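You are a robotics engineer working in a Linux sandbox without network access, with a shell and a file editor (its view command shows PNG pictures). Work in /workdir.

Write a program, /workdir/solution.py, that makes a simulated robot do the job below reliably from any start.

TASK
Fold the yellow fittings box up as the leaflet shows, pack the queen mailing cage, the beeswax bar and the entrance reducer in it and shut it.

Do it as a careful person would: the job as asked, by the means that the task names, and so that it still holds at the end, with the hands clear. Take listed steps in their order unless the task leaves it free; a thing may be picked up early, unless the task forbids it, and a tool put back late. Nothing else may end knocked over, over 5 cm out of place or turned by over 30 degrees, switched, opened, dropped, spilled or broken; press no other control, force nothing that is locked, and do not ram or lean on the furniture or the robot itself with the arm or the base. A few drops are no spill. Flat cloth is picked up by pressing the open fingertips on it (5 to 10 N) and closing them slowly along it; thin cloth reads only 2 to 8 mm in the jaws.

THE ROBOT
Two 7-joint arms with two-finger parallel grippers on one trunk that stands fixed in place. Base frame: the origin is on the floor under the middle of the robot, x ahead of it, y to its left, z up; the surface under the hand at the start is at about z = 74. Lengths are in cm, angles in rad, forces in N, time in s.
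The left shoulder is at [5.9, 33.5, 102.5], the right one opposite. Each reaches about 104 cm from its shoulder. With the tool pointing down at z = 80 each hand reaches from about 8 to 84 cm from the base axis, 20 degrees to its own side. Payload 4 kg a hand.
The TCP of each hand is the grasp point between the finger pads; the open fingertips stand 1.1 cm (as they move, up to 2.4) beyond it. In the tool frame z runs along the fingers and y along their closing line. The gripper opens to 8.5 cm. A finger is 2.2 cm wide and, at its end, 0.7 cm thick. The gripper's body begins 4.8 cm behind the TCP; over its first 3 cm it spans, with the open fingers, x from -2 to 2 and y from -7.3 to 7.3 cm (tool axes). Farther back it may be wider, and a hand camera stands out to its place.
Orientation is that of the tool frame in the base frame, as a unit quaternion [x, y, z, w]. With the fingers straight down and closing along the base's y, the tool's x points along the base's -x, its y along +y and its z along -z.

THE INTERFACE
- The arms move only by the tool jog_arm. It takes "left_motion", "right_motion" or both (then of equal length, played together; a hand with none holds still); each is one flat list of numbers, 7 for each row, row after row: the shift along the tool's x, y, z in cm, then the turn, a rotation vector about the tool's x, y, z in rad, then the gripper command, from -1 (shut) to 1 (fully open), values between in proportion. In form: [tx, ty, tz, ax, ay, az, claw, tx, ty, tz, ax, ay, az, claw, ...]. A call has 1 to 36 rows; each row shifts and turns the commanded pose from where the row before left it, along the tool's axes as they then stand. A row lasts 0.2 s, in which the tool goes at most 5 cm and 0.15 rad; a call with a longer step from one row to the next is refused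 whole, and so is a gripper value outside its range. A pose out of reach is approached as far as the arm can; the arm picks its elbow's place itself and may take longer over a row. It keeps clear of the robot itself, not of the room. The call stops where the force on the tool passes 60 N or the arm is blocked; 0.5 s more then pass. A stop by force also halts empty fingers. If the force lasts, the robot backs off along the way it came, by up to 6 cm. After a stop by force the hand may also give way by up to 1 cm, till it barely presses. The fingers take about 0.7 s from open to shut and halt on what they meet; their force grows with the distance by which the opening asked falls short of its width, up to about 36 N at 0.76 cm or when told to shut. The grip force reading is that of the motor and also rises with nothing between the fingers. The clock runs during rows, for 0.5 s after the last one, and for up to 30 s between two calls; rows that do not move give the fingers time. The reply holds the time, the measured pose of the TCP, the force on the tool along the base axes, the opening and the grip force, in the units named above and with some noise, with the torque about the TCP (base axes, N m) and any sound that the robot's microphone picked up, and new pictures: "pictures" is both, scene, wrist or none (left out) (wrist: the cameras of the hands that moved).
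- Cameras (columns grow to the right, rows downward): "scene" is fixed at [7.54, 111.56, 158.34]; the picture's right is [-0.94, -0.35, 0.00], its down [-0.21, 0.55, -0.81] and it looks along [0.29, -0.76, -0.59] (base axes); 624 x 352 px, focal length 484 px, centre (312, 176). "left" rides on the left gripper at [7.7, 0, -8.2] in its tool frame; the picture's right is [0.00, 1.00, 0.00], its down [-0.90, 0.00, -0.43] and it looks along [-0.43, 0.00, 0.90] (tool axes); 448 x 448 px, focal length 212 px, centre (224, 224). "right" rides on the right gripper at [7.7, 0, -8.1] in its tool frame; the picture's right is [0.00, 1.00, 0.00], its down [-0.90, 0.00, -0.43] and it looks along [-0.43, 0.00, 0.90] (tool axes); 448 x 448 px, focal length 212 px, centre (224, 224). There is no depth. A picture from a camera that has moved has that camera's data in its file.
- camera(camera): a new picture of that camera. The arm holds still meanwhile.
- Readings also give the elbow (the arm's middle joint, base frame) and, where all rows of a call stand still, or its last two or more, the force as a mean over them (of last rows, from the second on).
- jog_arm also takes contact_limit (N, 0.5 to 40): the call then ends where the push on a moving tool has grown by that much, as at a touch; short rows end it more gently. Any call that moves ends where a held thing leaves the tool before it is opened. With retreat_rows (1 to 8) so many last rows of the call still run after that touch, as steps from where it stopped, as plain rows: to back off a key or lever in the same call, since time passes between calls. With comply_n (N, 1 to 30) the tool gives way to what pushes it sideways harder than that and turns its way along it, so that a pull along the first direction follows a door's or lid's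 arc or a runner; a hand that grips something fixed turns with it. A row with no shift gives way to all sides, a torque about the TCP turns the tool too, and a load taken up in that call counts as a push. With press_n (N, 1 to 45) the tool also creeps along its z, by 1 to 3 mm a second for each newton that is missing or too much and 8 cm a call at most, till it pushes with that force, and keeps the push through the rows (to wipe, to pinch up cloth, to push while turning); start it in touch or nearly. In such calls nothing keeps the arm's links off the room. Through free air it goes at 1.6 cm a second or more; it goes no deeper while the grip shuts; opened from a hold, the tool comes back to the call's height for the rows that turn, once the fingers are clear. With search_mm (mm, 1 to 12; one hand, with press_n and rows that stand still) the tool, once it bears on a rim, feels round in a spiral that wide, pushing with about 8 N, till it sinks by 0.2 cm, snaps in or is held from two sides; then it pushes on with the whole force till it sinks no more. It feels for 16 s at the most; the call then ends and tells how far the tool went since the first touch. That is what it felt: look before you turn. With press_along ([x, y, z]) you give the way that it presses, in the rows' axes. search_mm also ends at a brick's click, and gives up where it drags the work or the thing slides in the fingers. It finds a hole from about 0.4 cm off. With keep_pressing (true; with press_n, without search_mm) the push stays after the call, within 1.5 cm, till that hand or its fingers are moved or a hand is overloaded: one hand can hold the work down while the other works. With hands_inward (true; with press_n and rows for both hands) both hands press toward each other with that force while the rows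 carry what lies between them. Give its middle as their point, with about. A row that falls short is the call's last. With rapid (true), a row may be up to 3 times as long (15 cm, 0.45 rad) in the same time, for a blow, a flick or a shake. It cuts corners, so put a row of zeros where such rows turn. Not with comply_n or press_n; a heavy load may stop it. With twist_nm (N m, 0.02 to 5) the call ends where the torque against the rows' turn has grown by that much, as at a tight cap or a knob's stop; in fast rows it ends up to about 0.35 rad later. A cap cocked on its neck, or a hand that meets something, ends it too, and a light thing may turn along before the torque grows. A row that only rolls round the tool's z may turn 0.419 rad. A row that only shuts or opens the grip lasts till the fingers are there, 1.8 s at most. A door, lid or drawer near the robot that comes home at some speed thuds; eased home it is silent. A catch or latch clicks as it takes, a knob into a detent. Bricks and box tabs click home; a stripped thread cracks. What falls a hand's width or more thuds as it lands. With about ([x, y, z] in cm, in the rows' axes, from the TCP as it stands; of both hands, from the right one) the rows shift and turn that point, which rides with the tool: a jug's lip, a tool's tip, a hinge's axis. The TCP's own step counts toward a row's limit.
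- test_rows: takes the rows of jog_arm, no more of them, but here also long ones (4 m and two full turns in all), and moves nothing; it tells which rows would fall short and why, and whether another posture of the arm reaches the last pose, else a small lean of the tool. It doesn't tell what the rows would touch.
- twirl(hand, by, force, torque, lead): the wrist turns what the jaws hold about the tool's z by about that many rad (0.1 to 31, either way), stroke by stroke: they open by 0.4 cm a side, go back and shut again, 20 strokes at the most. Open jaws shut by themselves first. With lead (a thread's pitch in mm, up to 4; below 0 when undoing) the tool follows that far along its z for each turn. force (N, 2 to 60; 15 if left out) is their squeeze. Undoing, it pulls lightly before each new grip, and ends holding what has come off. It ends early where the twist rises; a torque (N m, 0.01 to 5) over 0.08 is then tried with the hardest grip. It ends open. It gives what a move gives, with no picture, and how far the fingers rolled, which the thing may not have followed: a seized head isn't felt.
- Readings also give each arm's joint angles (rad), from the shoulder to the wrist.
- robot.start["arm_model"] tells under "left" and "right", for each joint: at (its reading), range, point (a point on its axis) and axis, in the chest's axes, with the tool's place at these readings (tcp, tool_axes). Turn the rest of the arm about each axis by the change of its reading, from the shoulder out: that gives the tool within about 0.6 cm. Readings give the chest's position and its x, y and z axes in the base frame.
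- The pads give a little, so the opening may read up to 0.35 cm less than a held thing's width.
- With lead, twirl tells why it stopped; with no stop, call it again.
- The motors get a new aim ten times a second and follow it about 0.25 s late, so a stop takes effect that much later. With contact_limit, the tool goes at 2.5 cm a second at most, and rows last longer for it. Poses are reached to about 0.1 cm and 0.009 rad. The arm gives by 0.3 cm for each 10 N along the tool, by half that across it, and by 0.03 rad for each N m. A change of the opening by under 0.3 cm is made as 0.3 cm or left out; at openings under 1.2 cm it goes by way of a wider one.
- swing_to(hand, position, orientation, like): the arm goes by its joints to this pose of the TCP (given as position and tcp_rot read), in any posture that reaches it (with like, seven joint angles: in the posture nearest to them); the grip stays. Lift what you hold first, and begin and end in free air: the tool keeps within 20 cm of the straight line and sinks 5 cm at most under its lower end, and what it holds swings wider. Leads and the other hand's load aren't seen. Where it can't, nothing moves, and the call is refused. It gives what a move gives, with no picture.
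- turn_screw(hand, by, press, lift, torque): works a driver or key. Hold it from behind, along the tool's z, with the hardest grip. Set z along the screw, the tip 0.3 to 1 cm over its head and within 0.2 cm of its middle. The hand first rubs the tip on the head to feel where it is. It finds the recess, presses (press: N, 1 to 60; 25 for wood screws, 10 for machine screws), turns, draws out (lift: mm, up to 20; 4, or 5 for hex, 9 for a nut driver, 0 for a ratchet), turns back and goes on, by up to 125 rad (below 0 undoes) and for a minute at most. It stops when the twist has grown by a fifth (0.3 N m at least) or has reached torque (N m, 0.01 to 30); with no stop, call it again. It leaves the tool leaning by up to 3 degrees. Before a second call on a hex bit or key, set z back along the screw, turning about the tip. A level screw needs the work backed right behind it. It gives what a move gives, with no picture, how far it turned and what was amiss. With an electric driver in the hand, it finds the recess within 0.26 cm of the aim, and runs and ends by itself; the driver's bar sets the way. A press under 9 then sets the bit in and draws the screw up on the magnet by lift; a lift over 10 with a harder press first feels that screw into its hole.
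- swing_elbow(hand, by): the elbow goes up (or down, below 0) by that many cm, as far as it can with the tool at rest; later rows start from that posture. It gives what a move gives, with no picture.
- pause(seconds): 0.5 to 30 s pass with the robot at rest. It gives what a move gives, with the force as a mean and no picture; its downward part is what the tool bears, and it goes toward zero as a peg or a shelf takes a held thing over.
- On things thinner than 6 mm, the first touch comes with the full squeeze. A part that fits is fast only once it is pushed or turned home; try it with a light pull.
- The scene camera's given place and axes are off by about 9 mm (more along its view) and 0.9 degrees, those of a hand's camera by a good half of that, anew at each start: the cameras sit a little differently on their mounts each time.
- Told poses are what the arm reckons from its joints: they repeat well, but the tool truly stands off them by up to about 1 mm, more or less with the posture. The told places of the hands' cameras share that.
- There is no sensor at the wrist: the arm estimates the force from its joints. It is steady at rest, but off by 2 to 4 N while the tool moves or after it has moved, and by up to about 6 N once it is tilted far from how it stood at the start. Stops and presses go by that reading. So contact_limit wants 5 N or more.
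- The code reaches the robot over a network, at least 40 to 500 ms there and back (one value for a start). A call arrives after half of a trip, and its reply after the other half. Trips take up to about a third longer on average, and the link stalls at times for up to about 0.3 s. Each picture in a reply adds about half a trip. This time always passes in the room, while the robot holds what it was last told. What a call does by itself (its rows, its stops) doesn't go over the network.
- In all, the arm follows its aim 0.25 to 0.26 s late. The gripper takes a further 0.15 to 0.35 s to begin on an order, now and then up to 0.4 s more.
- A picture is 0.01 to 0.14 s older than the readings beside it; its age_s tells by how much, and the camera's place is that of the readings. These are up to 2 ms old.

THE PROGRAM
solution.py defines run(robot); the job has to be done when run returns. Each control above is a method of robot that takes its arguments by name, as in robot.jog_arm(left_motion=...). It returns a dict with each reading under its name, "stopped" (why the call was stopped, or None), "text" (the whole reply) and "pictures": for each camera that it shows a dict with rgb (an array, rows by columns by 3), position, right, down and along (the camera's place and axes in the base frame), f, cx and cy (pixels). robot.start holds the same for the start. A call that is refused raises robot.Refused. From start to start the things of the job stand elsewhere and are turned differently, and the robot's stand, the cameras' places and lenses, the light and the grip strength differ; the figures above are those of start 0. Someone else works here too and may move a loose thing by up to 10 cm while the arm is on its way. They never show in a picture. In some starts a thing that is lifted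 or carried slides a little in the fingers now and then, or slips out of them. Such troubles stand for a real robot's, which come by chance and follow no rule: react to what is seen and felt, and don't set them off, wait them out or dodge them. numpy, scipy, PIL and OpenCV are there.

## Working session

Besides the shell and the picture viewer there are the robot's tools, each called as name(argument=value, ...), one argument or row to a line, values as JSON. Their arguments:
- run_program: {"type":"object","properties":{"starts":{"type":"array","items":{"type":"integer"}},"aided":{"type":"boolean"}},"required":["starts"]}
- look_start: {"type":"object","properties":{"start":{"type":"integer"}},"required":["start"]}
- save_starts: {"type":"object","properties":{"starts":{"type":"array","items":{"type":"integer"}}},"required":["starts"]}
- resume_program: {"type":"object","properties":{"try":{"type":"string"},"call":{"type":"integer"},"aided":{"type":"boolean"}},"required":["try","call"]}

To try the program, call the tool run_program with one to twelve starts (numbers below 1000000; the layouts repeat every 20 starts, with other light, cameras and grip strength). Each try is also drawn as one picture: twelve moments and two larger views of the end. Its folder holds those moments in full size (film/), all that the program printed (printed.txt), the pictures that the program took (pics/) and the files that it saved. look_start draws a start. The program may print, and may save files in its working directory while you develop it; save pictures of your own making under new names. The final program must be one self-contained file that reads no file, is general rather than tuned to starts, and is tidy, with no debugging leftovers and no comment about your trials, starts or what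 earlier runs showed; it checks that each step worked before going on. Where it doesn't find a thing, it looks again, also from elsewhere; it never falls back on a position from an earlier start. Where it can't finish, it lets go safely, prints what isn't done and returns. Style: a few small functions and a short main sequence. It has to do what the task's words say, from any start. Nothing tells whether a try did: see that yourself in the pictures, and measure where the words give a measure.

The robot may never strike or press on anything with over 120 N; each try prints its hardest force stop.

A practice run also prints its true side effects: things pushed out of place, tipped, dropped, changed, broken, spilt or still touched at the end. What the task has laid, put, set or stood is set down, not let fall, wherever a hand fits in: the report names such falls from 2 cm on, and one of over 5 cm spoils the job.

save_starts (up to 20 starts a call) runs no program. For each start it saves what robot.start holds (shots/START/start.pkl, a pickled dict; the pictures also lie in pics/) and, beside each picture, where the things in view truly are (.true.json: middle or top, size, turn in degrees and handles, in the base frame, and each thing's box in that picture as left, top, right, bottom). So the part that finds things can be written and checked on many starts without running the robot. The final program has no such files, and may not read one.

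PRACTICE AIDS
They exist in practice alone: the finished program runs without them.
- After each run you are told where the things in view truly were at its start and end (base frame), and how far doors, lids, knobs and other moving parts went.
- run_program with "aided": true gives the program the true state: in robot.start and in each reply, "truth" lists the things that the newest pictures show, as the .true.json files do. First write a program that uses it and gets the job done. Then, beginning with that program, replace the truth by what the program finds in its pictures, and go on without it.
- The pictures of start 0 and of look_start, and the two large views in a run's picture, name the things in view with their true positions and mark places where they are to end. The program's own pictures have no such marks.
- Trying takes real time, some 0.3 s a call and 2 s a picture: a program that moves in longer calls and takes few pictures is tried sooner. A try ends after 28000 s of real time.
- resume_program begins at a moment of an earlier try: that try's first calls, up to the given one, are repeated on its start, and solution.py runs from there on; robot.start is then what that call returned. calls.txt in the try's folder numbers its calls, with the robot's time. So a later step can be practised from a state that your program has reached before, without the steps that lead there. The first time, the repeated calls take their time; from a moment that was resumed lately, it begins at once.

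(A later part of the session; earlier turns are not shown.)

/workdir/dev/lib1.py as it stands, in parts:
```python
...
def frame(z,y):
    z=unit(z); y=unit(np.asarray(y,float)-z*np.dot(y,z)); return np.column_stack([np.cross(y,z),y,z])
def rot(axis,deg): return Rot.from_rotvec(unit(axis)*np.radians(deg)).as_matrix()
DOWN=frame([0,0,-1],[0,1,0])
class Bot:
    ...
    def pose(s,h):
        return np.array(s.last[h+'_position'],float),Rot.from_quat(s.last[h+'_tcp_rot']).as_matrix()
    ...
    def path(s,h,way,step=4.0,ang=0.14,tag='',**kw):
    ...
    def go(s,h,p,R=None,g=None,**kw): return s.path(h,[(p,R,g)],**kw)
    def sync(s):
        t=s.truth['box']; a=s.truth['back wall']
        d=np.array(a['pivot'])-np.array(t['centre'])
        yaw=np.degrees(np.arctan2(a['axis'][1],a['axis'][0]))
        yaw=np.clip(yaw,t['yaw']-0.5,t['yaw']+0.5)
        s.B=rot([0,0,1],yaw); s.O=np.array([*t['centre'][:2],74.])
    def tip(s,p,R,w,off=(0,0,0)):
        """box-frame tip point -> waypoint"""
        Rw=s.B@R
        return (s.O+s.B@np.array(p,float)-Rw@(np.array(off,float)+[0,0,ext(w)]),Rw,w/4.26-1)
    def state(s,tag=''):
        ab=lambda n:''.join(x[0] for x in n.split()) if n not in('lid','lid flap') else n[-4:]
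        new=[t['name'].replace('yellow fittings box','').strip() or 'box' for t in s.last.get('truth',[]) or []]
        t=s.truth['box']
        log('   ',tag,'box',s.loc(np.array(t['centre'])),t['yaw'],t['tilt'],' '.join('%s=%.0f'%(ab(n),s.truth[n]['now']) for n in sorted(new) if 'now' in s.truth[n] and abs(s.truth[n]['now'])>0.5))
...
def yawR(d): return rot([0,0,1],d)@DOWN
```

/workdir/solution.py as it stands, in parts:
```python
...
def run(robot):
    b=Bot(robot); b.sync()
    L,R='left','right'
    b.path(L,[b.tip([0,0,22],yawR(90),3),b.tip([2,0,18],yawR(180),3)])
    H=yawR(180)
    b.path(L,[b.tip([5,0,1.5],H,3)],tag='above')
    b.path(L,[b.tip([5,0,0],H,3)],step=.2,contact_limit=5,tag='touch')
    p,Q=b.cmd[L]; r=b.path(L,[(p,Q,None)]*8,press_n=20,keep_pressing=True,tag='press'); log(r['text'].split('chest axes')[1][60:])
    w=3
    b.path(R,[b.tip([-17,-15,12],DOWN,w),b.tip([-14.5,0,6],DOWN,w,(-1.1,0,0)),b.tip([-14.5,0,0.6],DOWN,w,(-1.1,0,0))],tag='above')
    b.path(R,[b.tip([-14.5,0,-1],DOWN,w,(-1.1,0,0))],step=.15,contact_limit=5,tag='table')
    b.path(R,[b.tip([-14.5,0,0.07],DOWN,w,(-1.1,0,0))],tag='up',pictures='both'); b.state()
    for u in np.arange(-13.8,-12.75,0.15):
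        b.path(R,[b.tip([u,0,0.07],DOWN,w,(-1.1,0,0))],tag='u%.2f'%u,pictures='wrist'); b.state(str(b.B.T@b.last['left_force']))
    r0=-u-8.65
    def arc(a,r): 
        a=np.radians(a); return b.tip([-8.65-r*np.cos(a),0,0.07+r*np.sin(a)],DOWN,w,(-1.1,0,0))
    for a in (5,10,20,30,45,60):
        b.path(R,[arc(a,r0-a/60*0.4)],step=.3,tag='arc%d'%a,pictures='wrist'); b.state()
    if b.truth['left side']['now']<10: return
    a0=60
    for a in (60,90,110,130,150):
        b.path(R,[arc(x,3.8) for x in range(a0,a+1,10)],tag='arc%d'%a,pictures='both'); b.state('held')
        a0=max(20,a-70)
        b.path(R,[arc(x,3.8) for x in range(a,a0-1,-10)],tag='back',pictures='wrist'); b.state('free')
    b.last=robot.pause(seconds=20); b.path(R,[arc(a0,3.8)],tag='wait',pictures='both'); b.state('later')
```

```bash
cd /workdir; dev/l
```

```text
2 above l at [4.91 0.08 3.82] err [-0.09  0.08 -0.  ] 0.002 F [-2.67  0.54 -1.2 ] w 3.0  
3 touch l at [4.95 0.03 2.68] err [-0.05  0.03  0.36] 0.002 F [-2.24  1.28  1.6 ] w 3.0 stopped in row 8 (left hand): the force on the tool changed by as much as was aske
4 press l at [ 4.96 -0.04  2.61] err [ 0.01 -0.07 -0.07] 0.003 F [-7.72  2.85 19.7 ] w 3.15  
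, 1.0]]
5 above r at [-15.67  -0.02   2.97] err [-0.07 -0.02  0.05] 0.002 F [ 0.73 -2.24 -1.1 ] w 3.0  
6 table r at [-15.7   -0.     2.37] err [-0.1  -0.    1.05] 0.002 F [-0.34 -1.64  0.3 ] w 3.0 stopped in row 7 (right hand): the force on the tool changed by as much as w
7 up r at [-15.52   0.02   2.39] err [ 0.08  0.02 -0.  ] 0.002 F [-0.38 -1.24  0.2 ] w 3.0  
     box [0.1  0.01 0.1 ] -6.0 0 
8 u-13.80 r at [-14.83   0.02   2.34] err [ 0.07  0.02 -0.05] 0.002 F [ 0.04 -1.4   1.5 ] w 3.0  
    [-6.8   2.64 19.8 ] box [0.1  0.01 0.1 ] -6.0 0 
9 u-13.65 r at [-14.72   0.     2.37] err [ 0.03  0.   -0.02] 0.002 F [ 0.11 -1.09  0.6 ] w 3.0  
    [-6.69  2.55 19.6 ] box [0.1  0.01 0.1 ] -6.0 0 
10 u-13.50 r at [-14.54   0.07   2.4 ] err [0.06 0.07 0.01] 0.002 F [-0.17 -1.32  0.1 ] w 3.0  
    [-6.68  2.45 19.7 ] box [0.1  0.01 0.1 ] -6.0 0 
11 u-13.35 r at [-14.46  -0.03   2.39] err [-0.01 -0.03 -0.  ] 0.002 F [-1.69 -1.17 -0.2 ] w 3.0  
    [-6.58  2.46 19.6 ] box [0.1  0.01 0.1 ] -6.0 0 
12 u-13.20 r at [-14.42  -0.     2.4 ] err [-0.12 -0.    0.01] 0.003 F [-3.27 -1.43 -0.1 ] w 3.0  
    [-6.29  2.59 19.  ] box [0.1  0.01 0.1 ] -6.0 0 
13 u-13.05 r at [-14.35  -0.03   2.39] err [-0.2  -0.03 -0.  ] 0.004 F [-4.21 -1.12 -0.2 ] w 3.0  
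    [-5.37  2.48 19.  ] box [0.2  0.02 0.1 ] -6.0 0 
14 u-12.90 r at [-14.27   0.03   2.37] err [-0.27  0.03 -0.02] 0.006 F [-5.15 -1.72  0.2 ] w 3.0  
    [-4.36  2.38 18.5 ] box [0.2  0.02 0.1 ] -6.0 0 
15 u-12.75 r at [-14.19  -0.     2.36] err [-0.34 -0.   -0.03] 0.007 F [-6.28 -1.53  0.2 ] w 3.0  
    [-3.56  2.46 20.  ] box [0.3  0.03 0.1 ] -6.0 0 
16 arc5 r at [-14.17  -0.01   2.6 ] err [-0.37 -0.01 -0.15] 0.007 F [-5.29 -1.33 -1.2 ] w 3.0  
     box [0.4  0.04 0.1 ] -6.0 0 ls=3
17 arc10 r at [-14.09  -0.03   2.91] err [-0.36 -0.03 -0.18] 0.007 F [-5.22 -0.02 -0.7 ] w 3.0  
     box [ 0.41 -0.06  0.1 ] -6.0 0 ls=6
18 arc20 r at [-13.96  -0.07   3.48] err [-0.48 -0.07 -0.27] 0.013 F [-6.01 -1.2  -2.3 ] w 3.0  
     box [ 0.41 -0.06  0.1 ] -6.0 0 ls=13
19 arc30 r at [-13.69  -0.04   4.13] err [-0.57 -0.04 -0.21] 0.013 F [-7.  -1.4 -1.7] w 3.0  
     box [ 0.51 -0.05  0.1 ] -6.0 0 ls=20
20 arc45 r at [-13.18   0.01   5.03] err [-0.74  0.01 -0.05] 0.013 F [-9.3  -2.44  0.1 ] w 3.0  
     box [ 0.61 -0.04  0.1 ] -6.0 0 ls=33
21 arc60 r at [-12.4    0.07   5.9 ] err [-0.8   0.07  0.3 ] 0.013 F [-11.94  -6.22   8.5 ] w 3.08  
     box [ 0.61 -0.04  0.1 ] -6.0 0 ls=46
22 arc60 r at [-12.37   0.08   5.93] err [-0.72  0.08  0.25] 0.013 F [-10.71  -5.49   7.5 ] w 3.08  
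    held box [ 0.61 -0.04  0.1 ] -6.0 0 ls=47
23 back r at [-13.68   0.08   3.78] err [-0.35  0.08  0.09] 0.006 F [-6.66 -1.77  3.9 ] w 3.0  
    free box [ 0.61 -0.04  0.1 ] -6.0 0 ls=16
24 arc90 r at [-9.95  0.11  7.12] err [-0.2   0.11  0.93] 0.004 F [-6.4  -5.36 16.1 ] w 3.15  
    held box [ 0.71 -0.03  0.1 ] -6.0 0 ls=80
25 back r at [-13.64   0.09   3.91] err [-0.32  0.09  0.22] 0.004 F [-4.96 -2.71  2.7 ] w 3.0  
    free box [ 0.71 -0.03  0.1 ] -6.0 0 ls=18
26 arc110 r at [-8.03  0.08  7.07] err [0.42 0.08 1.11] 0.014 F [ 0.06 -3.61 16.  ] w 3.12  
    held box [ 0.71 -0.03  0.1 ] -6.0 0 ls=104
27 back r at [-13.     0.09   5.16] err [-0.34  0.09  0.32] 0.004 F [-6.1  -3.32  7.3 ] w 3.04  
    free box [ 0.71 -0.03  0.1 ] -6.0 0 ls=34
28 arc130 r at [-6.42  0.06  6.42] err [0.89 0.06 1.12] 0.022 F [ 6.48 -3.47 14.3 ] w 3.08  
    held box [ 0.71 -0.03  0.1 ] -6.0 0 ls=124
29 back r at [-11.93   0.12   6.31] err [-0.28  0.12  0.63] 0.003 F [-5.93 -4.01 10.2 ] w 3.08  
    free box [ 0.71 -0.03  0.1 ] -6.0 0 ls=54
30 arc150 r at [-5.52  0.1   5.63] err [0.94 0.1  1.34] 0.024 F [ 5.32 -3.99 16.4 ] w 3.08  
    held box [0.7  0.07 0.1 ] -6.0 0 lbe=-7 lfe=-7 ls=139
31 back r at [-7.88 -0.03  5.62] err [ 2.53 -0.03 -0.52] 0.002 F [ 0.77 -1.63 -0.9 ] w 3.0 stopped in row 5 (right hand): the held thing left the tool; the commanded pose
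    free box [0.7  0.07 0.1 ] -6.0 0 ls=114
32 wait r at [-10.35   0.03   6.17] err [0.06 0.03 0.03] 0.004 F [ 0.86 -0.52  0.2 ] w 3.0  
    later box [ 0.71 -0.03  0.1 ] -6.0 0 ls=77
```

```bash
cd /workdir; cat dev/lib1.py > solution.py; cat >> solution.py <<'E'
def run(robot):
    b=Bot(robot); b.sync()
    L,R='left','right'
    b.path(L,[b.tip([0,0,22],yawR(90),3),b.tip([2,0,18],yawR(180),3)])
    H=yawR(180)
    b.path(L,[b.tip([6,0,1.5],H,3)])
    b.path(L,[b.tip([6,0,0],H,3)],step=.2,contact_limit=5)
    p,Q=b.cmd[L]; r=b.path(L,[(p,Q,None)]*8,press_n=20,keep_pressing=True,tag='press')
    w=3
    T=lambda u,z:b.tip([u,0,z],DOWN,w,(-1.1,0,0))
    b.path(R,[b.tip([-17,-15,12],DOWN,w),T(-14.5,6),T(-14.5,0.6)])
    b.path(R,[T(-14.5,0.07),T(-13,0.07)],step=.3,tag='push')
    def arc(a,r): 
        a=np.radians(a); return T(-8.65-r*np.cos(a),0.07+r*np.sin(a))
    b.path(R,[arc(a,4.4) for a in range(5,51,5)],tag='lift',pictures='wrist'); b.state('held')
    b.path(R,[T(-15,3)],step=.5,tag='off',pictures='wrist'); b.state('free')
    b.path(R,[T(-15,1.0),T(-13.2,1.0)],step=.5,tag='in',pictures='wrist'); b.state('')
    b.path(R,[T(-12.5,1.8),T(-11.5,2.4)],step=.5,tag='in',pictures='wrist'); b.state('')
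    for u,z in ((-10.5,2.6),(-9,2.6),(-8,2.6),(-7,2.6),(-6,2.2),(-5.5,1.5)):
        b.path(R,[T(min(u,-8),2.6),T(u,z)],step=.5,tag='in',pictures='wrist'); b.state('held')
        b.path(R,[T(min(u,-8),2.6),T(-13.8,2.6)],step=1,pictures='wrist'); b.state('free')
    b.last=robot.pause(seconds=10); b.path(R,[T(-13.8,2.6)],pictures='wrist'); b.state('later')
    b.last=robot.pause(seconds=30); b.path(R,[T(-13.8,2.6)],pictures='wrist'); b.state('later')
E
```

```text
(no output)
```

run_program(
  starts=[4],
  aided=true,
)

```text
start 4: the program ran to its end; ended at 102 s after 26 calls; force stops 0; side effects: kit box is still touched; picture: runs/007_start4/film.png
truly, at the start (base frame, cm): yellow fittings box middle [47.4, 15.6, 74.1], turned -6.0 degrees; queen mailing cage middle [33.2, -6.2, 75.0], turned -26.0 degrees; yellow fittings box inside top [47.5, 15.8, 74.3], turned -6.0 degrees; beeswax bar middle [46.7, -16.1, 74.9], turned -89.0 degrees; entrance reducer middle [60.6, -15.0, 74.9], turned -58.0 degrees; yellow fittings box back wall middle [48.4, 25.6, 74.1], turned to -0.0 degrees (shut 90.0, open 0.0); yellow fittings box right back ear middle [59.4, 24.5, 74.1], turned to 0.0 degrees (shut 90.0, open 0.0); yellow fittings box lid middle [49.4, 35.1, 74.1], turned to 0.0 degrees (shut 90.0, open 0.0); yellow fittings box right lid wing middle [59.4, 34.5, 74.1], turned to 0.0 degrees (shut 90.0, open 0.0); fittings box leaflet middle [75.2, 34.6, 87.3], turned -77.0 degrees; yellow fittings box right side middle [58.5, 14.5, 74.1], turned to 0.0 degrees (shut 90.0, open 0.0); yellow fittings box left back ear middle [37.4, 26.7, 74.1], turned to 0.0 degrees (shut 90.0, open 0.0); yellow fittings box left lid wing middle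 [39.4, 36.4, 74.1], turned to 0.0 degrees (shut 90.0, open 0.0); yellow fittings box lid flap middle [50.3, 44.2, 74.1], turned to 0.0 degrees (shut 90.0, open 0.0); yellow fittings box inner wall middle [45.9, 0.2, 74.1], turned to 0.0 degrees (shut 90.0, open 0.0); yellow fittings box left side middle [36.4, 16.7, 74.1], turned to 0.0 degrees (shut 90.0, open 0.0)
truly, at the end (base frame, cm): yellow fittings box middle [47.7, 15.5, 74.1], turned -6.0 degrees; yellow fittings box inside top [47.7, 15.7, 74.3], turned -6.0 degrees; beeswax bar middle [46.7, -16.1, 74.9], turned -89.0 degrees; entrance reducer middle [60.6, -15.0, 74.9], turned -58.0 degrees; yellow fittings box right side middle [58.7, 14.5, 74.1], turned to 0.1 degrees (shut 90.0, open 0.0); yellow fittings box left side middle [36.7, 16.6, 74.2], turned to 0.5 degrees (shut 90.0, open 0.0); yellow fittings box right back ear middle [59.6, 24.5, 74.2], turned to 0.1 degrees (shut 90.0, open 0.0); yellow fittings box right front ear middle [57.7, 4.3, 74.2], turned to 0.0 degrees (shut 90.0, open 0.0); yellow fittings box left back ear middle [37.6, 26.6, 74.2], turned to 0.0 degrees (shut 90.0, open 0.0); yellow fittings box back wall middle [48.6, 25.6, 74.1], turned to 0.1 degrees (shut 90.0, open 0.0); yellow fittings box front wall middle [46.7, 5.5, 74.2], turned to 0.0 degrees (shut 90.0, open 0.0); yellow fittings box left front ear middle [35.7, 6.4, 74.2], turned to -0.0 degrees (shut 90.0, open 0.0); yellow fittings box wall top middle [46.4, 2.8, 74.2], turned to -0.0 degrees (shut 90.0, open 0.0); yellow fittings box inner wall middle [46.2, 0.1, 74.2], turned to -0.0 degrees (shut 90.0, open 0.0); yellow fittings box right lid wing middle [59.6, 34.4, 74.1], turned to 0.0 degrees (shut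 90.0, open 0.0); yellow fittings box lid middle [49.6, 35.1, 74.2], turned to -0.1 degrees (shut 90.0, open 0.0)
truly, parts that move: yellow fittings box back wall turns from 90 (shut) to 0 (open) degrees: -0 at the start, -0 to 0.1 on the way, 0.1 at the end; yellow fittings box right back ear turns from 90 (shut) to 0 (open) degrees: 0 at the start, 0 to 0.1 on the way, 0.1 at the end; yellow fittings box lid turns from 90 (shut) to 0 (open) degrees: 0 at the start, -0.1 to 0 on the way, -0.1 at the end; yellow fittings box right lid wing turns from 90 (shut) to 0 (open) degrees: 0 at the start, 0 to 0 on the way, 0 at the end; yellow fittings box right side turns from 90 (shut) to 0 (open) degrees: 0 at the start, 0 to 0.1 on the way, 0.1 at the end; yellow fittings box left back ear turns from 90 (shut) to 0 (open) degrees: 0 at the start, 0 to 0 on the way, 0 at the end; yellow fittings box left lid wing turns from 90 (shut) to 0 (open) degrees: 0 at the start, 0 to 0 on the way, -0 at the end; yellow fittings box lid flap turns from 90 (shut) to 0 (open) degrees: 0 at the start, 0 to 0 on the way, 0 at the end
```

```bash
cd /workdir; dev/l
```

```text
3  l at [5.94 0.03 2.69] err [-0.06  0.03  0.37] 0.002 F [-3.01 -0.    1.4 ] w 3.0 stopped in row 8 (left hand): the force on the tool changed by as much as was asked; th
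4 press l at [ 5.95 -0.04  2.61] err [ 0.02 -0.07 -0.08] 0.006 F [-8.66  0.14 19.5 ] w 3.15  
6 push r at [-14.38   0.02   2.38] err [-0.28  0.02 -0.01] 0.006 F [-3.55 -2.67  0.1 ] w 3.0  
7 lift r at [-12.55   0.     5.82] err [0.03 0.   0.06] 0.003 F [ 1.48  0.25 -0.3 ] w 3.0  
    held box [0.2  0.02 0.1 ] -6.0 0 
8 off r at [-16.11   0.02   5.3 ] err [-0.01  0.02 -0.02] 0.003 F [ 1.96  0.5  -0.3 ] w 3.0  
    free box [0.2  0.02 0.1 ] -6.0 0 
9 in r at [-14.3   -0.02   3.26] err [ 0.   -0.02 -0.06] 0.003 F [ 0.54 -0.35  0.  ] w 3.0  
     box [0.2  0.02 0.1 ] -6.0 0 
10 in r at [-12.65  -0.02   4.74] err [-0.05 -0.02  0.02] 0.003 F [ 1.66 -1.54  0.1 ] w 3.0  
     box [0.2  0.02 0.1 ] -6.0 0 
11 in r at [-11.59   0.01   4.91] err [ 0.01  0.01 -0.01] 0.003 F [ 1.07 -0.7   0.4 ] w 3.0  
    held box [0.2  0.02 0.1 ] -6.0 0 
    free box [0.2  0.02 0.1 ] -6.0 0 
13 in r at [-10.13  -0.04   4.9 ] err [-0.03 -0.04 -0.02] 0.003 F [ 1.17 -1.69  0.1 ] w 3.0  
    held box [0.2  0.02 0.1 ] -6.0 0 
    free box [0.2  0.02 0.1 ] -6.0 0 
15 in r at [-9.14 -0.01  4.92] err [-0.04 -0.01 -0.  ] 0.003 F [ 0.13 -1.29  0.9 ] w 3.0  
    held box [0.2  0.02 0.1 ] -6.0 0 
    free box [0.2  0.02 0.1 ] -6.0 0 
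17 in r at [-8.18  0.03  4.95] err [-0.08  0.03  0.03] 0.003 F [-0.4  -1.04 -0.2 ] w 3.0  
    held box [0.2  0.02 0.1 ] -6.0 0 
    free box [0.2  0.02 0.1 ] -6.0 0 
19 in r at [-7.29  0.01  4.51] err [-0.19  0.01 -0.01] 0.003 F [ 0.98 -1.71  0.1 ] w 3.0  
    held box [0.2  0.02 0.1 ] -6.0 0 
    free box [0.2  0.02 0.1 ] -6.0 0 
21 in r at [-6.83 -0.02  3.83] err [-0.23 -0.02  0.01] 0.003 F [ 0.68 -0.74 -2.  ] w 3.0  
    held box [0.2  0.02 0.1 ] -6.0 0 
    free box [0.2  0.02 0.1 ] -6.0 0 
    later box [0.3  0.03 0.1 ] -6.0 0 
    later box [ 0.31 -0.07  0.1 ] -6.0 0 
```

```bash
cd /workdir; python3 - <<'E'
s=open('solution.py').read()
s=s.replace("[T(-14.5,0.07),T(-13,0.07)]","[T(-14.5,0.0),T(-12.5,0.0)]").replace("b.path(R,[arc(a,4.4) for a in range(5,51,5)],tag='lift',pictures='wrist'); b.state('held')",
"""for a0 in (0,10,20,30,40):
        b.path(R,[arc(a,3.85+a/50*0.4) for a in (a0+5,a0+10)],tag='lift',pictures='wrist'); b.state('held')""").replace("press_n=20","press_n=30")
open('solution.py','w').write(s)
E
```

```text
(no output)
```

run_program(
  starts=[4],
  aided=true,
)

```text
start 4: the program ran to its end; ended at 105 s after 30 calls; force stops 0; side effects: kit box is still touched; picture: runs/008_start4/film.png
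truly, at the start (base frame, cm): yellow fittings box middle [47.4, 15.6, 74.1], turned -6.0 degrees; queen mailing cage middle [33.2, -6.2, 75.0], turned -26.0 degrees; yellow fittings box inside top [47.5, 15.8, 74.3], turned -6.0 degrees; beeswax bar middle [46.7, -16.1, 74.9], turned -89.0 degrees; entrance reducer middle [60.6, -15.0, 74.9], turned -58.0 degrees; yellow fittings box back wall middle [48.4, 25.6, 74.1], turned to -0.0 degrees (shut 90.0, open 0.0); yellow fittings box right back ear middle [59.4, 24.5, 74.1], turned to 0.0 degrees (shut 90.0, open 0.0); yellow fittings box lid middle [49.4, 35.1, 74.1], turned to 0.0 degrees (shut 90.0, open 0.0); yellow fittings box right lid wing middle [59.4, 34.5, 74.1], turned to 0.0 degrees (shut 90.0, open 0.0); fittings box leaflet middle [75.2, 34.6, 87.3], turned -77.0 degrees; yellow fittings box right side middle [58.5, 14.5, 74.1], turned to 0.0 degrees (shut 90.0, open 0.0); yellow fittings box left back ear middle [37.4, 26.7, 74.1], turned to 0.0 degrees (shut 90.0, open 0.0); yellow fittings box left lid wing middle [39.4, 36.4, 74.1], turned to 0.0 degrees (shut 90.0, open 0.0); yellow fittings box lid flap middle [50.3, 44.2, 74.1], turned to 0.0 degrees (shut 90.0, open 0.0); yellow fittings box inner wall middle [45.9, 0.2, 74.1], turned to 0.0 degrees (shut 90.0, open 0.0); yellow fittings box left side middle [36.4, 16.7, 74.1], turned to 0.0 degrees (shut 90.0, open 0.0)
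truly, at the end (base frame, cm): yellow fittings box middle [47.8, 15.5, 74.1], turned -6.0 degrees; yellow fittings box inside top [47.9, 15.7, 74.3], turned -6.0 degrees; beeswax bar middle [46.7, -16.1, 74.9], turned -89.0 degrees; entrance reducer middle [60.6, -15.0, 74.9], turned -58.0 degrees; yellow fittings box right side middle [58.9, 14.4, 74.2], turned to 0.1 degrees (shut 90.0, open 0.0); yellow fittings box left side middle [36.8, 16.6, 74.2], turned to 0.0 degrees (shut 90.0, open 0.0); yellow fittings box right back ear middle [59.8, 24.4, 74.2], turned to 0.2 degrees (shut 90.0, open 0.0); yellow fittings box right front ear middle [57.9, 4.2, 74.2], turned to 0.0 degrees (shut 90.0, open 0.0); yellow fittings box front wall middle [46.9, 5.5, 74.2], turned to 0.0 degrees (shut 90.0, open 0.0); yellow fittings box back wall middle [48.8, 25.5, 74.1], turned to 0.1 degrees (shut 90.0, open 0.0); yellow fittings box left back ear middle [37.8, 26.5, 74.2], turned to 0.1 degrees (shut 90.0, open 0.0); yellow fittings box left front ear middle [35.9, 6.4, 74.2], turned to -0.0 degrees (shut 90.0, open 0.0); yellow fittings box wall top middle [46.6, 2.7, 74.2], turned to -0.0 degrees (shut 90.0, open 0.0); yellow fittings box inner wall middle [46.3, 0.1, 74.2], turned to -0.0 degrees (shut 90.0, open 0.0); yellow fittings box right lid wing middle [59.8, 34.4, 74.2], turned to 0.0 degrees (shut 90.0, open 0.0); yellow fittings box lid middle [49.7, 35.0, 74.2], turned to -0.1 degrees (shut 90.0, open 0.0)
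truly, parts that move: yellow fittings box back wall turns from 90 (shut) to 0 (open) degrees: -0 at the start, -0 to 0.1 on the way, 0.1 at the end; yellow fittings box right back ear turns from 90 (shut) to 0 (open) degrees: 0 at the start, 0 to 0.2 on the way, 0.2 at the end; yellow fittings box lid turns from 90 (shut) to 0 (open) degrees: 0 at the start, -0.1 to 0 on the way, -0.1 at the end; yellow fittings box right lid wing turns from 90 (shut) to 0 (open) degrees: 0 at the start, 0 to 0 on the way, 0 at the end; yellow fittings box right side turns from 90 (shut) to 0 (open) degrees: 0 at the start, 0 to 0.1 on the way, 0.1 at the end; yellow fittings box left back ear turns from 90 (shut) to 0 (open) degrees: 0 at the start, 0 to 0.1 on the way, 0.1 at the end; yellow fittings box left lid wing turns from 90 (shut) to 0 (open) degrees: 0 at the start, 0 to 0 on the way, -0 at the end; yellow fittings box lid flap turns from 90 (shut) to 0 (open) degrees: 0 at the start, 0 to 0 on the way, 0 at the end
```

```bash
cd /workdir; dev/l
```

```text
3  l at [5.94 0.   2.68] err [-0.06  0.    0.36] 0.002 F [-2.9  -0.19  0.8 ] w 3.0 stopped in row 8 (left hand): the force on the tool changed by as much as was asked; th
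4 press l at [ 5.96 -0.08  2.59] err [ 0.02 -0.08 -0.09] 0.006 F [-11.57   2.16  30.4 ] w 3.19  
6 push r at [-14.2    0.04   2.37] err [-0.6   0.04  0.05] 0.008 F [-8.53 -3.16  0.7 ] w 3.0  
7 lift r at [-14.14   0.     2.9 ] err [-0.52  0.   -0.18] 0.008 F [-5.61 -1.16 -2.1 ] w 2.96  
    held box [ 0.31 -0.07  0.1 ] -6.0 0 ls=6
8 lift r at [-14.02  -0.03   3.59] err [-0.5  -0.03 -0.18] 0.008 F [-4.93 -1.   -2.7 ] w 2.96  
    held box [ 0.41 -0.06  0.1 ] -6.0 0 ls=13
9 lift r at [-13.29  -0.02   4.48] err [-0.   -0.02  0.04] 0.006 F [ 0.42 -0.16 -1.  ] w 2.96  
    held box [ 0.41 -0.06  0.1 ] -6.0 0 
10 lift r at [-12.93   0.01   5.12] err [0.02 0.01 0.05] 0.004 F [ 0.69  0.17 -1.2 ] w 2.96  
    held box [ 0.41 -0.06  0.1 ] -6.0 0 
11 lift r at [-12.44  -0.01   5.73] err [ 0.04 -0.01  0.08] 0.004 F [ 0.19  0.12 -0.3 ] w 2.96  
    held box [ 0.41 -0.06  0.1 ] -6.0 0 
12 off r at [-16.12  -0.01   5.35] err [-0.02 -0.01  0.03] 0.007 F [1.09 0.11 0.1 ] w 2.96  
    free box [ 0.41 -0.06  0.1 ] -6.0 0 
13 in r at [-14.24  -0.02   3.38] err [ 0.06 -0.02  0.06] 0.004 F [ 0.75 -0.43  1.6 ] w 2.96  
     box [ 0.41 -0.06  0.1 ] -6.0 0 
14 in r at [-12.64   0.03   4.79] err [-0.04  0.03  0.07] 0.004 F [-0.44 -0.65  0.6 ] w 2.96  
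     box [ 0.41 -0.06  0.1 ] -6.0 0 
15 in r at [-11.59  -0.04   5.01] err [ 0.01 -0.04  0.09] 0.004 F [-0.78 -0.28  0.1 ] w 2.96  
    held box [ 0.41 -0.06  0.1 ] -6.0 0 
    free box [ 0.41 -0.06  0.1 ] -6.0 0 
17 in r at [-10.07   0.02   4.97] err [0.03 0.02 0.05] 0.004 F [-0.44 -0.65  0.6 ] w 2.96  
    held box [ 0.41 -0.06  0.1 ] -6.0 0 
    free box [ 0.41 -0.06  0.1 ] -6.0 0 
19 in r at [-9.08  0.01  5.02] err [0.02 0.01 0.1 ] 0.004 F [ 0.77 -0.63 -0.4 ] w 2.96  
    held box [ 0.41 -0.06  0.1 ] -6.0 0 
    free box [ 0.41 -0.06  0.1 ] -6.0 0 
21 in r at [-8.17 -0.06  4.91] err [-0.07 -0.06 -0.01] 0.004 F [-0.73 -0.78 -0.5 ] w 2.96  
    held box [ 0.41 -0.06  0.1 ] -6.0 0 
    free box [ 0.41 -0.06  0.1 ] -6.0 0 
23 in r at [-7.24 -0.04  4.49] err [-0.14 -0.04 -0.03] 0.005 F [ 0.29 -1.88  1.1 ] w 2.96  
    held box [ 0.41 -0.06  0.1 ] -6.0 0 
    free box [ 0.41 -0.06  0.1 ] -6.0 0 
25 in r at [-6.78  0.02  3.91] err [-0.18  0.02  0.09] 0.004 F [ 0.24 -1.38  1.  ] w 2.96  
    held box [ 0.41 -0.06  0.1 ] -6.0 0 
    free box [ 0.41 -0.06  0.1 ] -6.0 0 
    later box [ 0.41 -0.06  0.1 ] -6.0 0 
    later box [ 0.41 -0.06  0.1 ] -6.0 0 
```

```bash
cd /workdir; python3 - <<'E'
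s=open('solution.py').read()
s=s.replace("[T(-14.5,0.0),T(-12.5,0.0)]","[T(-14.5,0.0),T(-12.1,0.0)]").replace("""for a0 in (0,10,20,30,40):
        b.path(R,[arc(a,3.85+a/50*0.4) for a in (a0+5,a0+10)],tag='lift',pictures='wrist'); b.state('held')""","""b.path(R,[arc(a,3.45+a/50*0.3) for a in range(10,71,10)],tag='lift',pictures='wrist'); b.state('held')
    b.path(R,[arc(70,5.5)],step=.5,tag='off',pictures='wrist'); b.state('free')
    b.path(R,[T(-15,5.5)],step=.5,tag='off',pictures='wrist'); b.state('free')""").replace("    b.path(R,[T(-15,3)],step=.5,tag='off',pictures='wrist'); b.state('free')\n","    if b.truth['left side']['now']<10: return\n")
open('solution.py','w').write(s)
E
```

```text
(no output)
```

run_program(
  starts=[4],
  aided=true,
)

```text
start 4: the program ran to its end; ended at 105 s after 27 calls; force stops 0; side effects: kit box is still touched; picture: runs/009_start4/film.png
truly, at the start (base frame, cm): yellow fittings box middle [47.4, 15.6, 74.1], turned -6.0 degrees; queen mailing cage middle [33.2, -6.2, 75.0], turned -26.0 degrees; yellow fittings box inside top [47.5, 15.8, 74.3], turned -6.0 degrees; beeswax bar middle [46.7, -16.1, 74.9], turned -89.0 degrees; entrance reducer middle [60.6, -15.0, 74.9], turned -58.0 degrees; yellow fittings box back wall middle [48.4, 25.6, 74.1], turned to -0.0 degrees (shut 90.0, open 0.0); yellow fittings box right back ear middle [59.4, 24.5, 74.1], turned to 0.0 degrees (shut 90.0, open 0.0); yellow fittings box lid middle [49.4, 35.1, 74.1], turned to 0.0 degrees (shut 90.0, open 0.0); yellow fittings box right lid wing middle [59.4, 34.5, 74.1], turned to 0.0 degrees (shut 90.0, open 0.0); fittings box leaflet middle [75.2, 34.6, 87.3], turned -77.0 degrees; yellow fittings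 box right side middle [58.5, 14.5, 74.1], turned to 0.0 degrees (shut 90.0, open 0.0); yellow fittings box left back ear middle [37.4, 26.7, 74.1], turned to 0.0 degrees (shut 90.0, open 0.0); yellow fittings box left lid wing middle [39.4, 36.4, 74.1], turned to 0.0 degrees (shut 90.0, open 0.0); yellow fittings box lid flap middle [50.3, 44.2, 74.1], turned to 0.0 degrees (shut 90.0, open 0.0); yellow fittings box inner wall middle [45.9, 0.2, 74.1], turned to 0.0 degrees (shut 90.0, open 0.0); yellow fittings box left side middle [36.4, 16.7, 74.1], turned to 0.0 degrees (shut 90.0, open 0.0)
truly, at the end (base frame, cm): yellow fittings box middle [48.1, 15.5, 74.1], turned -6.0 degrees; yellow fittings box inside top [48.1, 15.7, 74.3], turned -6.0 degrees; beeswax bar middle [46.7, -16.1, 74.9], turned -89.0 degrees; entrance reducer middle [60.6, -15.0, 74.9], turned -58.0 degrees; yellow fittings box right side middle [59.1, 14.4, 74.2], turned to 0.1 degrees (shut 90.0, open 0.0); yellow fittings box left side middle [37.3, 16.6, 75.2], turned to 26.3 degrees (shut 90.0, open 0.0); yellow fittings box right back ear middle [60.1, 24.4, 74.2], turned to 0.1 degrees (shut 90.0, open 0.0); yellow fittings box right front ear middle [58.0, 4.2, 74.2], turned to 0.0 degrees (shut 90.0, open 0.0); yellow fittings box left back ear middle [38.3, 26.6, 75.2], turned to 0.0 degrees (shut 90.0, open 0.0); yellow fittings box back wall middle [49.1, 25.5, 74.1], turned to 0.1 degrees (shut 90.0, open 0.0); yellow fittings box front wall middle [47.0, 5.5, 74.2], turned to 0.0 degrees (shut 90.0, open 0.0); yellow fittings box left front ear middle [36.3, 6.4, 75.2], turned to -0.0 degrees (shut 90.0, open 0.0); yellow fittings box wall top middle [46.8, 2.7, 74.2],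 turned to -0.0 degrees (shut 90.0, open 0.0); yellow fittings box inner wall middle [46.5, 0.1, 74.2], turned to -0.0 degrees (shut 90.0, open 0.0); yellow fittings box right lid wing middle [60.1, 34.3, 74.2], turned to 0.0 degrees (shut 90.0, open 0.0); yellow fittings box lid middle [50.0, 35.0, 74.2], turned to -0.1 degrees (shut 90.0, open 0.0)
truly, parts that move: yellow fittings box back wall turns from 90 (shut) to 0 (open) degrees: -0 at the start, -0 to 0.1 on the way, 0.1 at the end; yellow fittings box right back ear turns from 90 (shut) to 0 (open) degrees: 0 at the start, 0 to 0.1 on the way, 0.1 at the end; yellow fittings box lid turns from 90 (shut) to 0 (open) degrees: 0 at the start, -0.1 to 0 on the way, -0.1 at the end; yellow fittings box right lid wing turns from 90 (shut) to 0 (open) degrees: 0 at the start, 0 to 0 on the way, 0 at the end; yellow fittings box right side turns from 90 (shut) to 0 (open) degrees: 0 at the start, 0 to 0.1 on the way, 0.1 at the end; yellow fittings box left back ear turns from 90 (shut) to 0 (open) degrees: 0 at the start, 0 to 0 on the way, 0 at the end; yellow fittings box left lid wing turns from 90 (shut) to 0 (open) degrees: 0 at the start, 0 to 0 on the way, -0 at the end; yellow fittings box lid flap turns from 90 (shut) to 0 (open) degrees: 0 at the start, 0 to 0 on the way, 0 at the end
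```

```bash
cd /workdir; dev/l
```

```text
3  l at [5.95 0.02 2.68] err [-0.05  0.02  0.36] 0.000 F [-3.1  -0.11  0.9 ] w 3.04 stopped in row 8 (left hand): the force on the tool changed by as much as was asked; t
4 press l at [ 5.97 -0.05  2.59] err [ 0.03 -0.07 -0.09] 0.003 F [-12.19   1.29  30.6 ] w 3.19  
6 push r at [-13.99   0.03   2.4 ] err [-0.79  0.03  0.08] 0.013 F [-10.76  -1.98   1.5 ] w 2.96  
7 lift r at [-11.76   0.04   6.44] err [-0.69  0.04  0.41] 0.012 F [-8.62 -2.27  7.8 ] w 3.0  
    held box [ 0.61 -0.04  0.1 ] -6.0 0 ls=57
8 off r at [-11.69   0.08   7.6 ] err [-0.05  0.08  0.04] 0.003 F [ 1.8   0.08 -0.9 ] w 2.96  
    free box [ 0.61 -0.04  0.1 ] -6.0 0 ls=26
9 off r at [-16.19   0.01   7.87] err [-0.09  0.01  0.05] 0.003 F [1.39 0.14 0.2 ] w 2.96  
    free box [ 0.61 -0.04  0.1 ] -6.0 0 ls=26
10 in r at [-14.34  -0.01   3.36] err [-0.04 -0.01  0.04] 0.004 F [ 1.07 -0.7   0.9 ] w 2.96  
     box [ 0.61 -0.04  0.1 ] -6.0 0 ls=26
11 in r at [-13.15  -0.01   4.92] err [-0.55 -0.01  0.2 ] 0.007 F [-5.59 -3.37  2.2 ] w 2.96  
     box [ 0.61 -0.04  0.1 ] -6.0 0 ls=34
12 in r at [-12.68   0.1    5.41] err [-1.08  0.1   0.49] 0.015 F [-13.68  -5.89   9.1 ] w 3.04  
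    held box [ 0.61 -0.04  0.1 ] -6.0 0 ls=42
    free box [ 0.71 -0.03  0.1 ] -6.0 0 ls=26
14 in r at [-10.16  -0.02   4.98] err [-0.06 -0.02  0.06] 0.003 F [ 0.23 -0.28  0.5 ] w 2.96  
    held box [ 0.71 -0.03  0.1 ] -6.0 0 ls=26
    free box [ 0.71 -0.03  0.1 ] -6.0 0 ls=26
16 in r at [-9.22 -0.02  5.  ] err [-0.12 -0.02  0.08] 0.004 F [ 0.76 -0.53 -0.4 ] w 2.96  
    held box [ 0.71 -0.03  0.1 ] -6.0 0 ls=26
    free box [ 0.71 -0.03  0.1 ] -6.0 0 ls=26
18 in r at [-8.24 -0.04  5.02] err [-0.14 -0.04  0.1 ] 0.003 F [-0.93 -0.8  -0.7 ] w 2.96  
    held box [ 0.71 -0.03  0.1 ] -6.0 0 ls=26
    free box [ 0.71 -0.03  0.1 ] -6.0 0 ls=26
20 in r at [-7.32  0.03  4.55] err [-0.22  0.03  0.03] 0.004 F [ 0.   -2.01  0.9 ] w 2.96  
    held box [ 0.71 -0.03  0.1 ] -6.0 0 ls=26
    free box [ 0.71 -0.03  0.1 ] -6.0 0 ls=26
22 in r at [-6.88  0.02  3.89] err [-0.28  0.02  0.07] 0.004 F [ 0.83 -1.22  1.3 ] w 2.96  
    held box [ 0.71 -0.03  0.1 ] -6.0 0 ls=26
    free box [ 0.71 -0.03  0.1 ] -6.0 0 ls=26
    later box [ 0.71 -0.03  0.1 ] -6.0 0 ls=26
    later box [ 0.71 -0.03  0.1 ] -6.0 0 ls=26
```

```bash
cd /workdir; python3 - <<'E'
s=open('solution.py').read()
i=s.index("    b.path(R,[T(-15,1.0)")
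s=s[:i]+'''    H0=-8.0
    def push(a):
        t=np.radians(a)
        if a<=90: return T(H0-4.8*np.cos(t)-0.15,min(3.3,4.8*np.sin(t)-1.3))
        return T(H0-3.5*np.cos(t)-0.15*np.sin(t),0.15+3.5*np.sin(t)-0.15*np.cos(t))
    a0=25
    b.path(R,[T(-15,0.8)])
    for a in (75,90,105,120,135,150,165,180):
        b.path(R,[push(x) for x in range(a0,a+1,5)],tag='in%d'%a,pictures='wrist'); b.state('held')
        b.path(R,[push(x) for x in range(a,a0-1,-10)]+[push(a0)],pictures='wrist'); b.state('free')
        if b.last['stopped']: b.path(R,[push(90),push(a0)],pictures='wrist'); b.state('free')
        a0=max(25,int(b.truth['left side']['now']/5)*5-10)
    b.last=robot.pause(seconds=30); b.path(R,[push(a0)],pictures='wrist'); b.state('later')
'''
s=s.replace("b.tip([6,0,1.5],H,3)","b.tip([7,0,1.5],H,3)").replace("b.tip([6,0,0],H,3)","b.tip([7,0,0],H,3)")
open('solution.py','w').write(s)
E
```

```text
(no output)
```

run_program(
  starts=[4],
  aided=true,
)

```text
start 4: the program ran to its end; ended at 112 s after 30 calls; force stops 0; side effects: kit box is still touched; picture: runs/010_start4/film.png
truly, at the start (base frame, cm): yellow fittings box middle [47.4, 15.6, 74.1], turned -6.0 degrees; queen mailing cage middle [33.2, -6.2, 75.0], turned -26.0 degrees; yellow fittings box inside top [47.5, 15.8, 74.3], turned -6.0 degrees; beeswax bar middle [46.7, -16.1, 74.9], turned -89.0 degrees; entrance reducer middle [60.6, -15.0, 74.9], turned -58.0 degrees; yellow fittings box back wall middle [48.4, 25.6, 74.1], turned to -0.0 degrees (shut 90.0, open 0.0); yellow fittings box right back ear middle [59.4, 24.5, 74.1], turned to 0.0 degrees (shut 90.0, open 0.0); yellow fittings box lid middle [49.4, 35.1, 74.1], turned to 0.0 degrees (shut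 90.0, open 0.0); yellow fittings box right lid wing middle [59.4, 34.5, 74.1], turned to 0.0 degrees (shut 90.0, open 0.0); fittings box leaflet middle [75.2, 34.6, 87.3], turned -77.0 degrees; yellow fittings box right side middle [58.5, 14.5, 74.1], turned to 0.0 degrees (shut 90.0, open 0.0); yellow fittings box left back ear middle [37.4, 26.7, 74.1], turned to 0.0 degrees (shut 90.0, open 0.0); yellow fittings box left lid wing middle [39.4, 36.4, 74.1], turned to 0.0 degrees (shut 90.0, open 0.0); yellow fittings box lid flap middle [50.3, 44.2, 74.1], turned to 0.0 degrees (shut 90.0, open 0.0); yellow fittings box inner wall middle [45.9, 0.2, 74.1], turned to 0.0 degrees (shut 90.0, open 0.0); yellow fittings box left side middle [36.4, 16.7, 74.1], turned to 0.0 degrees (shut 90.0, open 0.0)
truly, at the end (base frame, cm): yellow fittings box middle [48.1, 15.5, 74.1], turned -6.0 degrees; yellow fittings box inside top [48.1, 15.6, 74.3], turned -6.0 degrees; beeswax bar middle [46.7, -16.1, 74.9], turned -89.0 degrees; entrance reducer middle [60.6, -15.0, 74.9], turned -58.0 degrees; yellow fittings box left side middle [39.4, 16.3, 76.6], turned to 87.7 degrees (shut 90.0, open 0.0); yellow fittings box right side middle [59.1, 14.4, 74.2], turned to 0.2 degrees (shut 90.0, open 0.0); yellow fittings box left back ear middle [38.7, 25.9, 76.5], turned to -36.1 degrees (shut 90.0, open 0.0); yellow fittings box left front ear middle [36.7, 6.9, 76.5], turned to -36.0 degrees (shut 90.0, open 0.0); yellow fittings box right back ear middle [60.0, 24.3, 74.2], turned to 0.2 degrees (shut 90.0, open 0.0); yellow fittings box right front ear middle [58.0, 4.2, 74.2], turned to 0.0 degrees (shut 90.0, open 0.0); yellow fittings box front wall middle [47.1, 5.4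, 74.2], turned to 0.0 degrees (shut 90.0, open 0.0); yellow fittings box back wall middle [49.1, 25.5, 74.1], turned to 0.1 degrees (shut 90.0, open 0.0); yellow fittings box wall top middle [46.8, 2.7, 74.2], turned to -0.0 degrees (shut 90.0, open 0.0); yellow fittings box inner wall middle [46.5, 0.0, 74.2], turned to -0.0 degrees (shut 90.0, open 0.0); yellow fittings box right lid wing middle [60.0, 34.3, 74.2], turned to 0.0 degrees (shut 90.0, open 0.0); yellow fittings box left lid wing middle [40.1, 36.3, 74.2], turned to -0.0 degrees (shut 90.0, open 0.0)
truly, parts that move: yellow fittings box back wall turns from 90 (shut) to 0 (open) degrees: -0 at the start, -0 to 0.1 on the way, 0.1 at the end; yellow fittings box right back ear turns from 90 (shut) to 0 (open) degrees: 0 at the start, 0 to 0.2 on the way, 0.2 at the end; yellow fittings box lid turns from 90 (shut) to 0 (open) degrees: 0 at the start, 0 to 0 on the way, 0 at the end; yellow fittings box right lid wing turns from 90 (shut) to 0 (open) degrees: 0 at the start, 0 to 0 on the way, 0 at the end; yellow fittings box right side turns from 90 (shut) to 0 (open) degrees: 0 at the start, 0 to 0.2 on the way, 0.2 at the end; yellow fittings box left back ear turns from 90 (shut) to 0 (open) degrees: 0 at the start, -70.8 to 0.1 on the way, -36.1 at the end; yellow fittings box left lid wing turns from 90 (shut) to 0 (open) degrees: 0 at the start, 0 to 0 on the way, -0 at the end; yellow fittings box lid flap turns from 90 (shut) to 0 (open) degrees: 0 at the start, 0 to 0 on the way, 0 at the end
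```

```bash
cd /workdir; dev/l
```

```text
3  l at [6.96 0.04 2.68] err [-0.04  0.04  0.36] 0.002 F [-2.73  1.13  1.5 ] w 3.0 stopped in row 8 (left hand): the force on the tool changed by as much as was asked; th
4 press l at [ 6.99 -0.04  2.59] err [ 0.03 -0.09 -0.09] 0.003 F [-12.01   3.52  30.7 ] w 3.19  
6 push r at [-14.05   0.07   2.39] err [-0.85  0.07  0.07] 0.011 F [-11.    -2.61   1.7 ] w 2.96  
7 lift r at [-11.79   0.05   6.42] err [-0.72  0.05  0.39] 0.010 F [-8.66 -2.88  8.2 ] w 3.0  
    held box [ 0.61 -0.04  0.1 ] -6.0 0 ls=57
8 off r at [-11.64   0.01   7.65] err [-0.01  0.01  0.09] 0.006 F [ 2.14 -0.29 -1.2 ] w 2.96  
    free box [ 0.61 -0.04  0.1 ] -6.0 0 ls=25
9 off r at [-16.12   0.04   7.86] err [-0.02  0.04  0.04] 0.004 F [ 1.51 -0.05  0.1 ] w 2.96  
    free box [ 0.61 -0.04  0.1 ] -6.0 0 ls=25
11 in75 r at [-10.85   0.01   5.85] err [-0.36  0.01  0.23] 0.003 F [-4.24 -2.84  2.4 ] w 2.96  
    held box [ 0.61 -0.04  0.1 ] -6.0 0 ls=71
    free box [ 0.61 -0.04  0.1 ] -6.0 0 ls=34
13 in90 r at [-9.47  0.11  5.84] err [-0.22  0.11  0.22] 0.005 F [-3.73 -0.88  2.4 ] w 2.96  
    held box [ 0.61 -0.04  0.1 ] -6.0 0 ls=88
    free box [ 0.61 -0.04  0.1 ] -6.0 0 ls=43
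15 in105 r at [-8.69  0.    5.79] err [-0.35  0.   -0.1 ] 0.007 F [-3.77 -1.48 -1.8 ] w 2.93  
    held box [ 0.61 -0.04  0.1 ] -6.0 0 ls=100
    free box [ 0.61 -0.04  0.1 ] -6.0 0 ls=50
17 in120 r at [-7.76 -0.07  5.46] err [-0.28 -0.07 -0.12] 0.004 F [-5.54 -1.86 -0.8 ] w 2.93  
    held box [ 0.61 -0.04  0.1 ] -6.0 0 ls=117
    free box [ 0.61 -0.04  0.1 ] -6.0 0 ls=59
19 in135 r at [-6.98 -0.05  4.97] err [-0.25 -0.05 -0.08] 0.004 F [-3.6  -3.17  2.3 ] w 2.96  
    held box [ 0.61 -0.04  0.1 ] -6.0 0 ls=133
    free box [ 0.61 -0.04  0.1 ] -6.0 0 ls=68
21 in150 r at [-6.57  0.04  4.82] err [-0.42  0.04  0.47] 0.003 F [-7.53 -3.06  8.1 ] w 3.0  
    held box [ 0.61 -0.04  0.1 ] -6.0 0 lbe=-8 lfe=-8 ls=139
    free box [ 0.61 -0.04  0.1 ] -6.0 0 lbe=-1 lfe=-1 ls=75
23 in165 r at [-6.31  0.13  4.45] err [-0.56  0.13  0.93] 0.003 F [-10.53  -6.28  15.7 ] w 3.15  
    held box [ 0.61 -0.04  0.1 ] -6.0 0 lbe=-24 lfe=-24 ls=146
24  r at [-7.99 -0.02  5.76] err [ 3.66 -0.02  0.58] 0.004 F [ 1.04 -0.4   0.7 ] w 2.96 stopped in row 7 (right hand): the held thing left the tool; the commanded pose is
    free box [ 0.71 -0.03  0.1 ] -6.0 0 lbe=-12 lfe=-12 ls=111
    free box [ 0.71 -0.03  0.1 ] -6.0 0 lbe=-12 lfe=-12 ls=81
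26 in180 r at [-5.84  0.11  3.76] err [-0.24  0.11  1.14] 0.006 F [-7.28 -3.54 20.2 ] w 3.15  
    held box [ 0.71 -0.03  0.1 ] -6.0 0 lbe=-71 lfe=-71 ls=160
27  r at [-7.19 -0.02  5.44] err [ 3.7  -0.02 -0.09] 0.004 F [ 0.09 -1.9   0.  ] w 2.96 stopped in row 7 (right hand): the held thing left the tool; the commanded pose is
    free box [ 0.71 -0.03  0.1 ] -6.0 0 lbe=-36 lfe=-36 ls=125
    free box [ 0.71 -0.03  0.1 ] -6.0 0 lbe=-36 lfe=-36 ls=88
    later box [ 0.71 -0.03  0.1 ] -6.0 0 lbe=-36 lfe=-36 ls=88
```

```bash
cd /workdir; cat dev/lib1.py > solution.py; cat >> solution.py <<'E'
def run(robot):
    b=Bot(robot)
    L,R='left','right'
    b.go(L,[45,20,95],yawR(90))
    Rr=frame([0,1,0.25],[-1,0,0])
    b.go(R,[45,-15,100],yawR(-45))
    b.go(R,[45,-15,100],yawR(-90))
    Rr=rot([1,0,0],-90)@yawR(-90)
    Rr=rot([1,0,0],60)@yawR(90)
    b.go(R,[45,-15,100],yawR(0)); b.go(R,[45,-15,100],yawR(60))
    b.go(R,[45,-8,102],rot([1,0,0],55)@yawR(90),tag='look')
    out=[]
    for yaw in (90,0,180):
        for w in ((0,3,8.5) if yaw==90 else (0,)):
            b.go(L,[45,20,95],yawR(yaw),g=w/4.26-1); b.go(L,[45,20,95],yawR(yaw)); b.go(L,[45,20,95],yawR(yaw),tag='left')
            r=robot.camera(camera='right')
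            out.append((yaw,w,b.pose(L),r['pictures']['right']))
        if yaw==0: b.go(L,[45,20,95],yawR(90))
    pickle.dump(out,open('hand.pkl','wb'))
E
```

```text
(no output)
```

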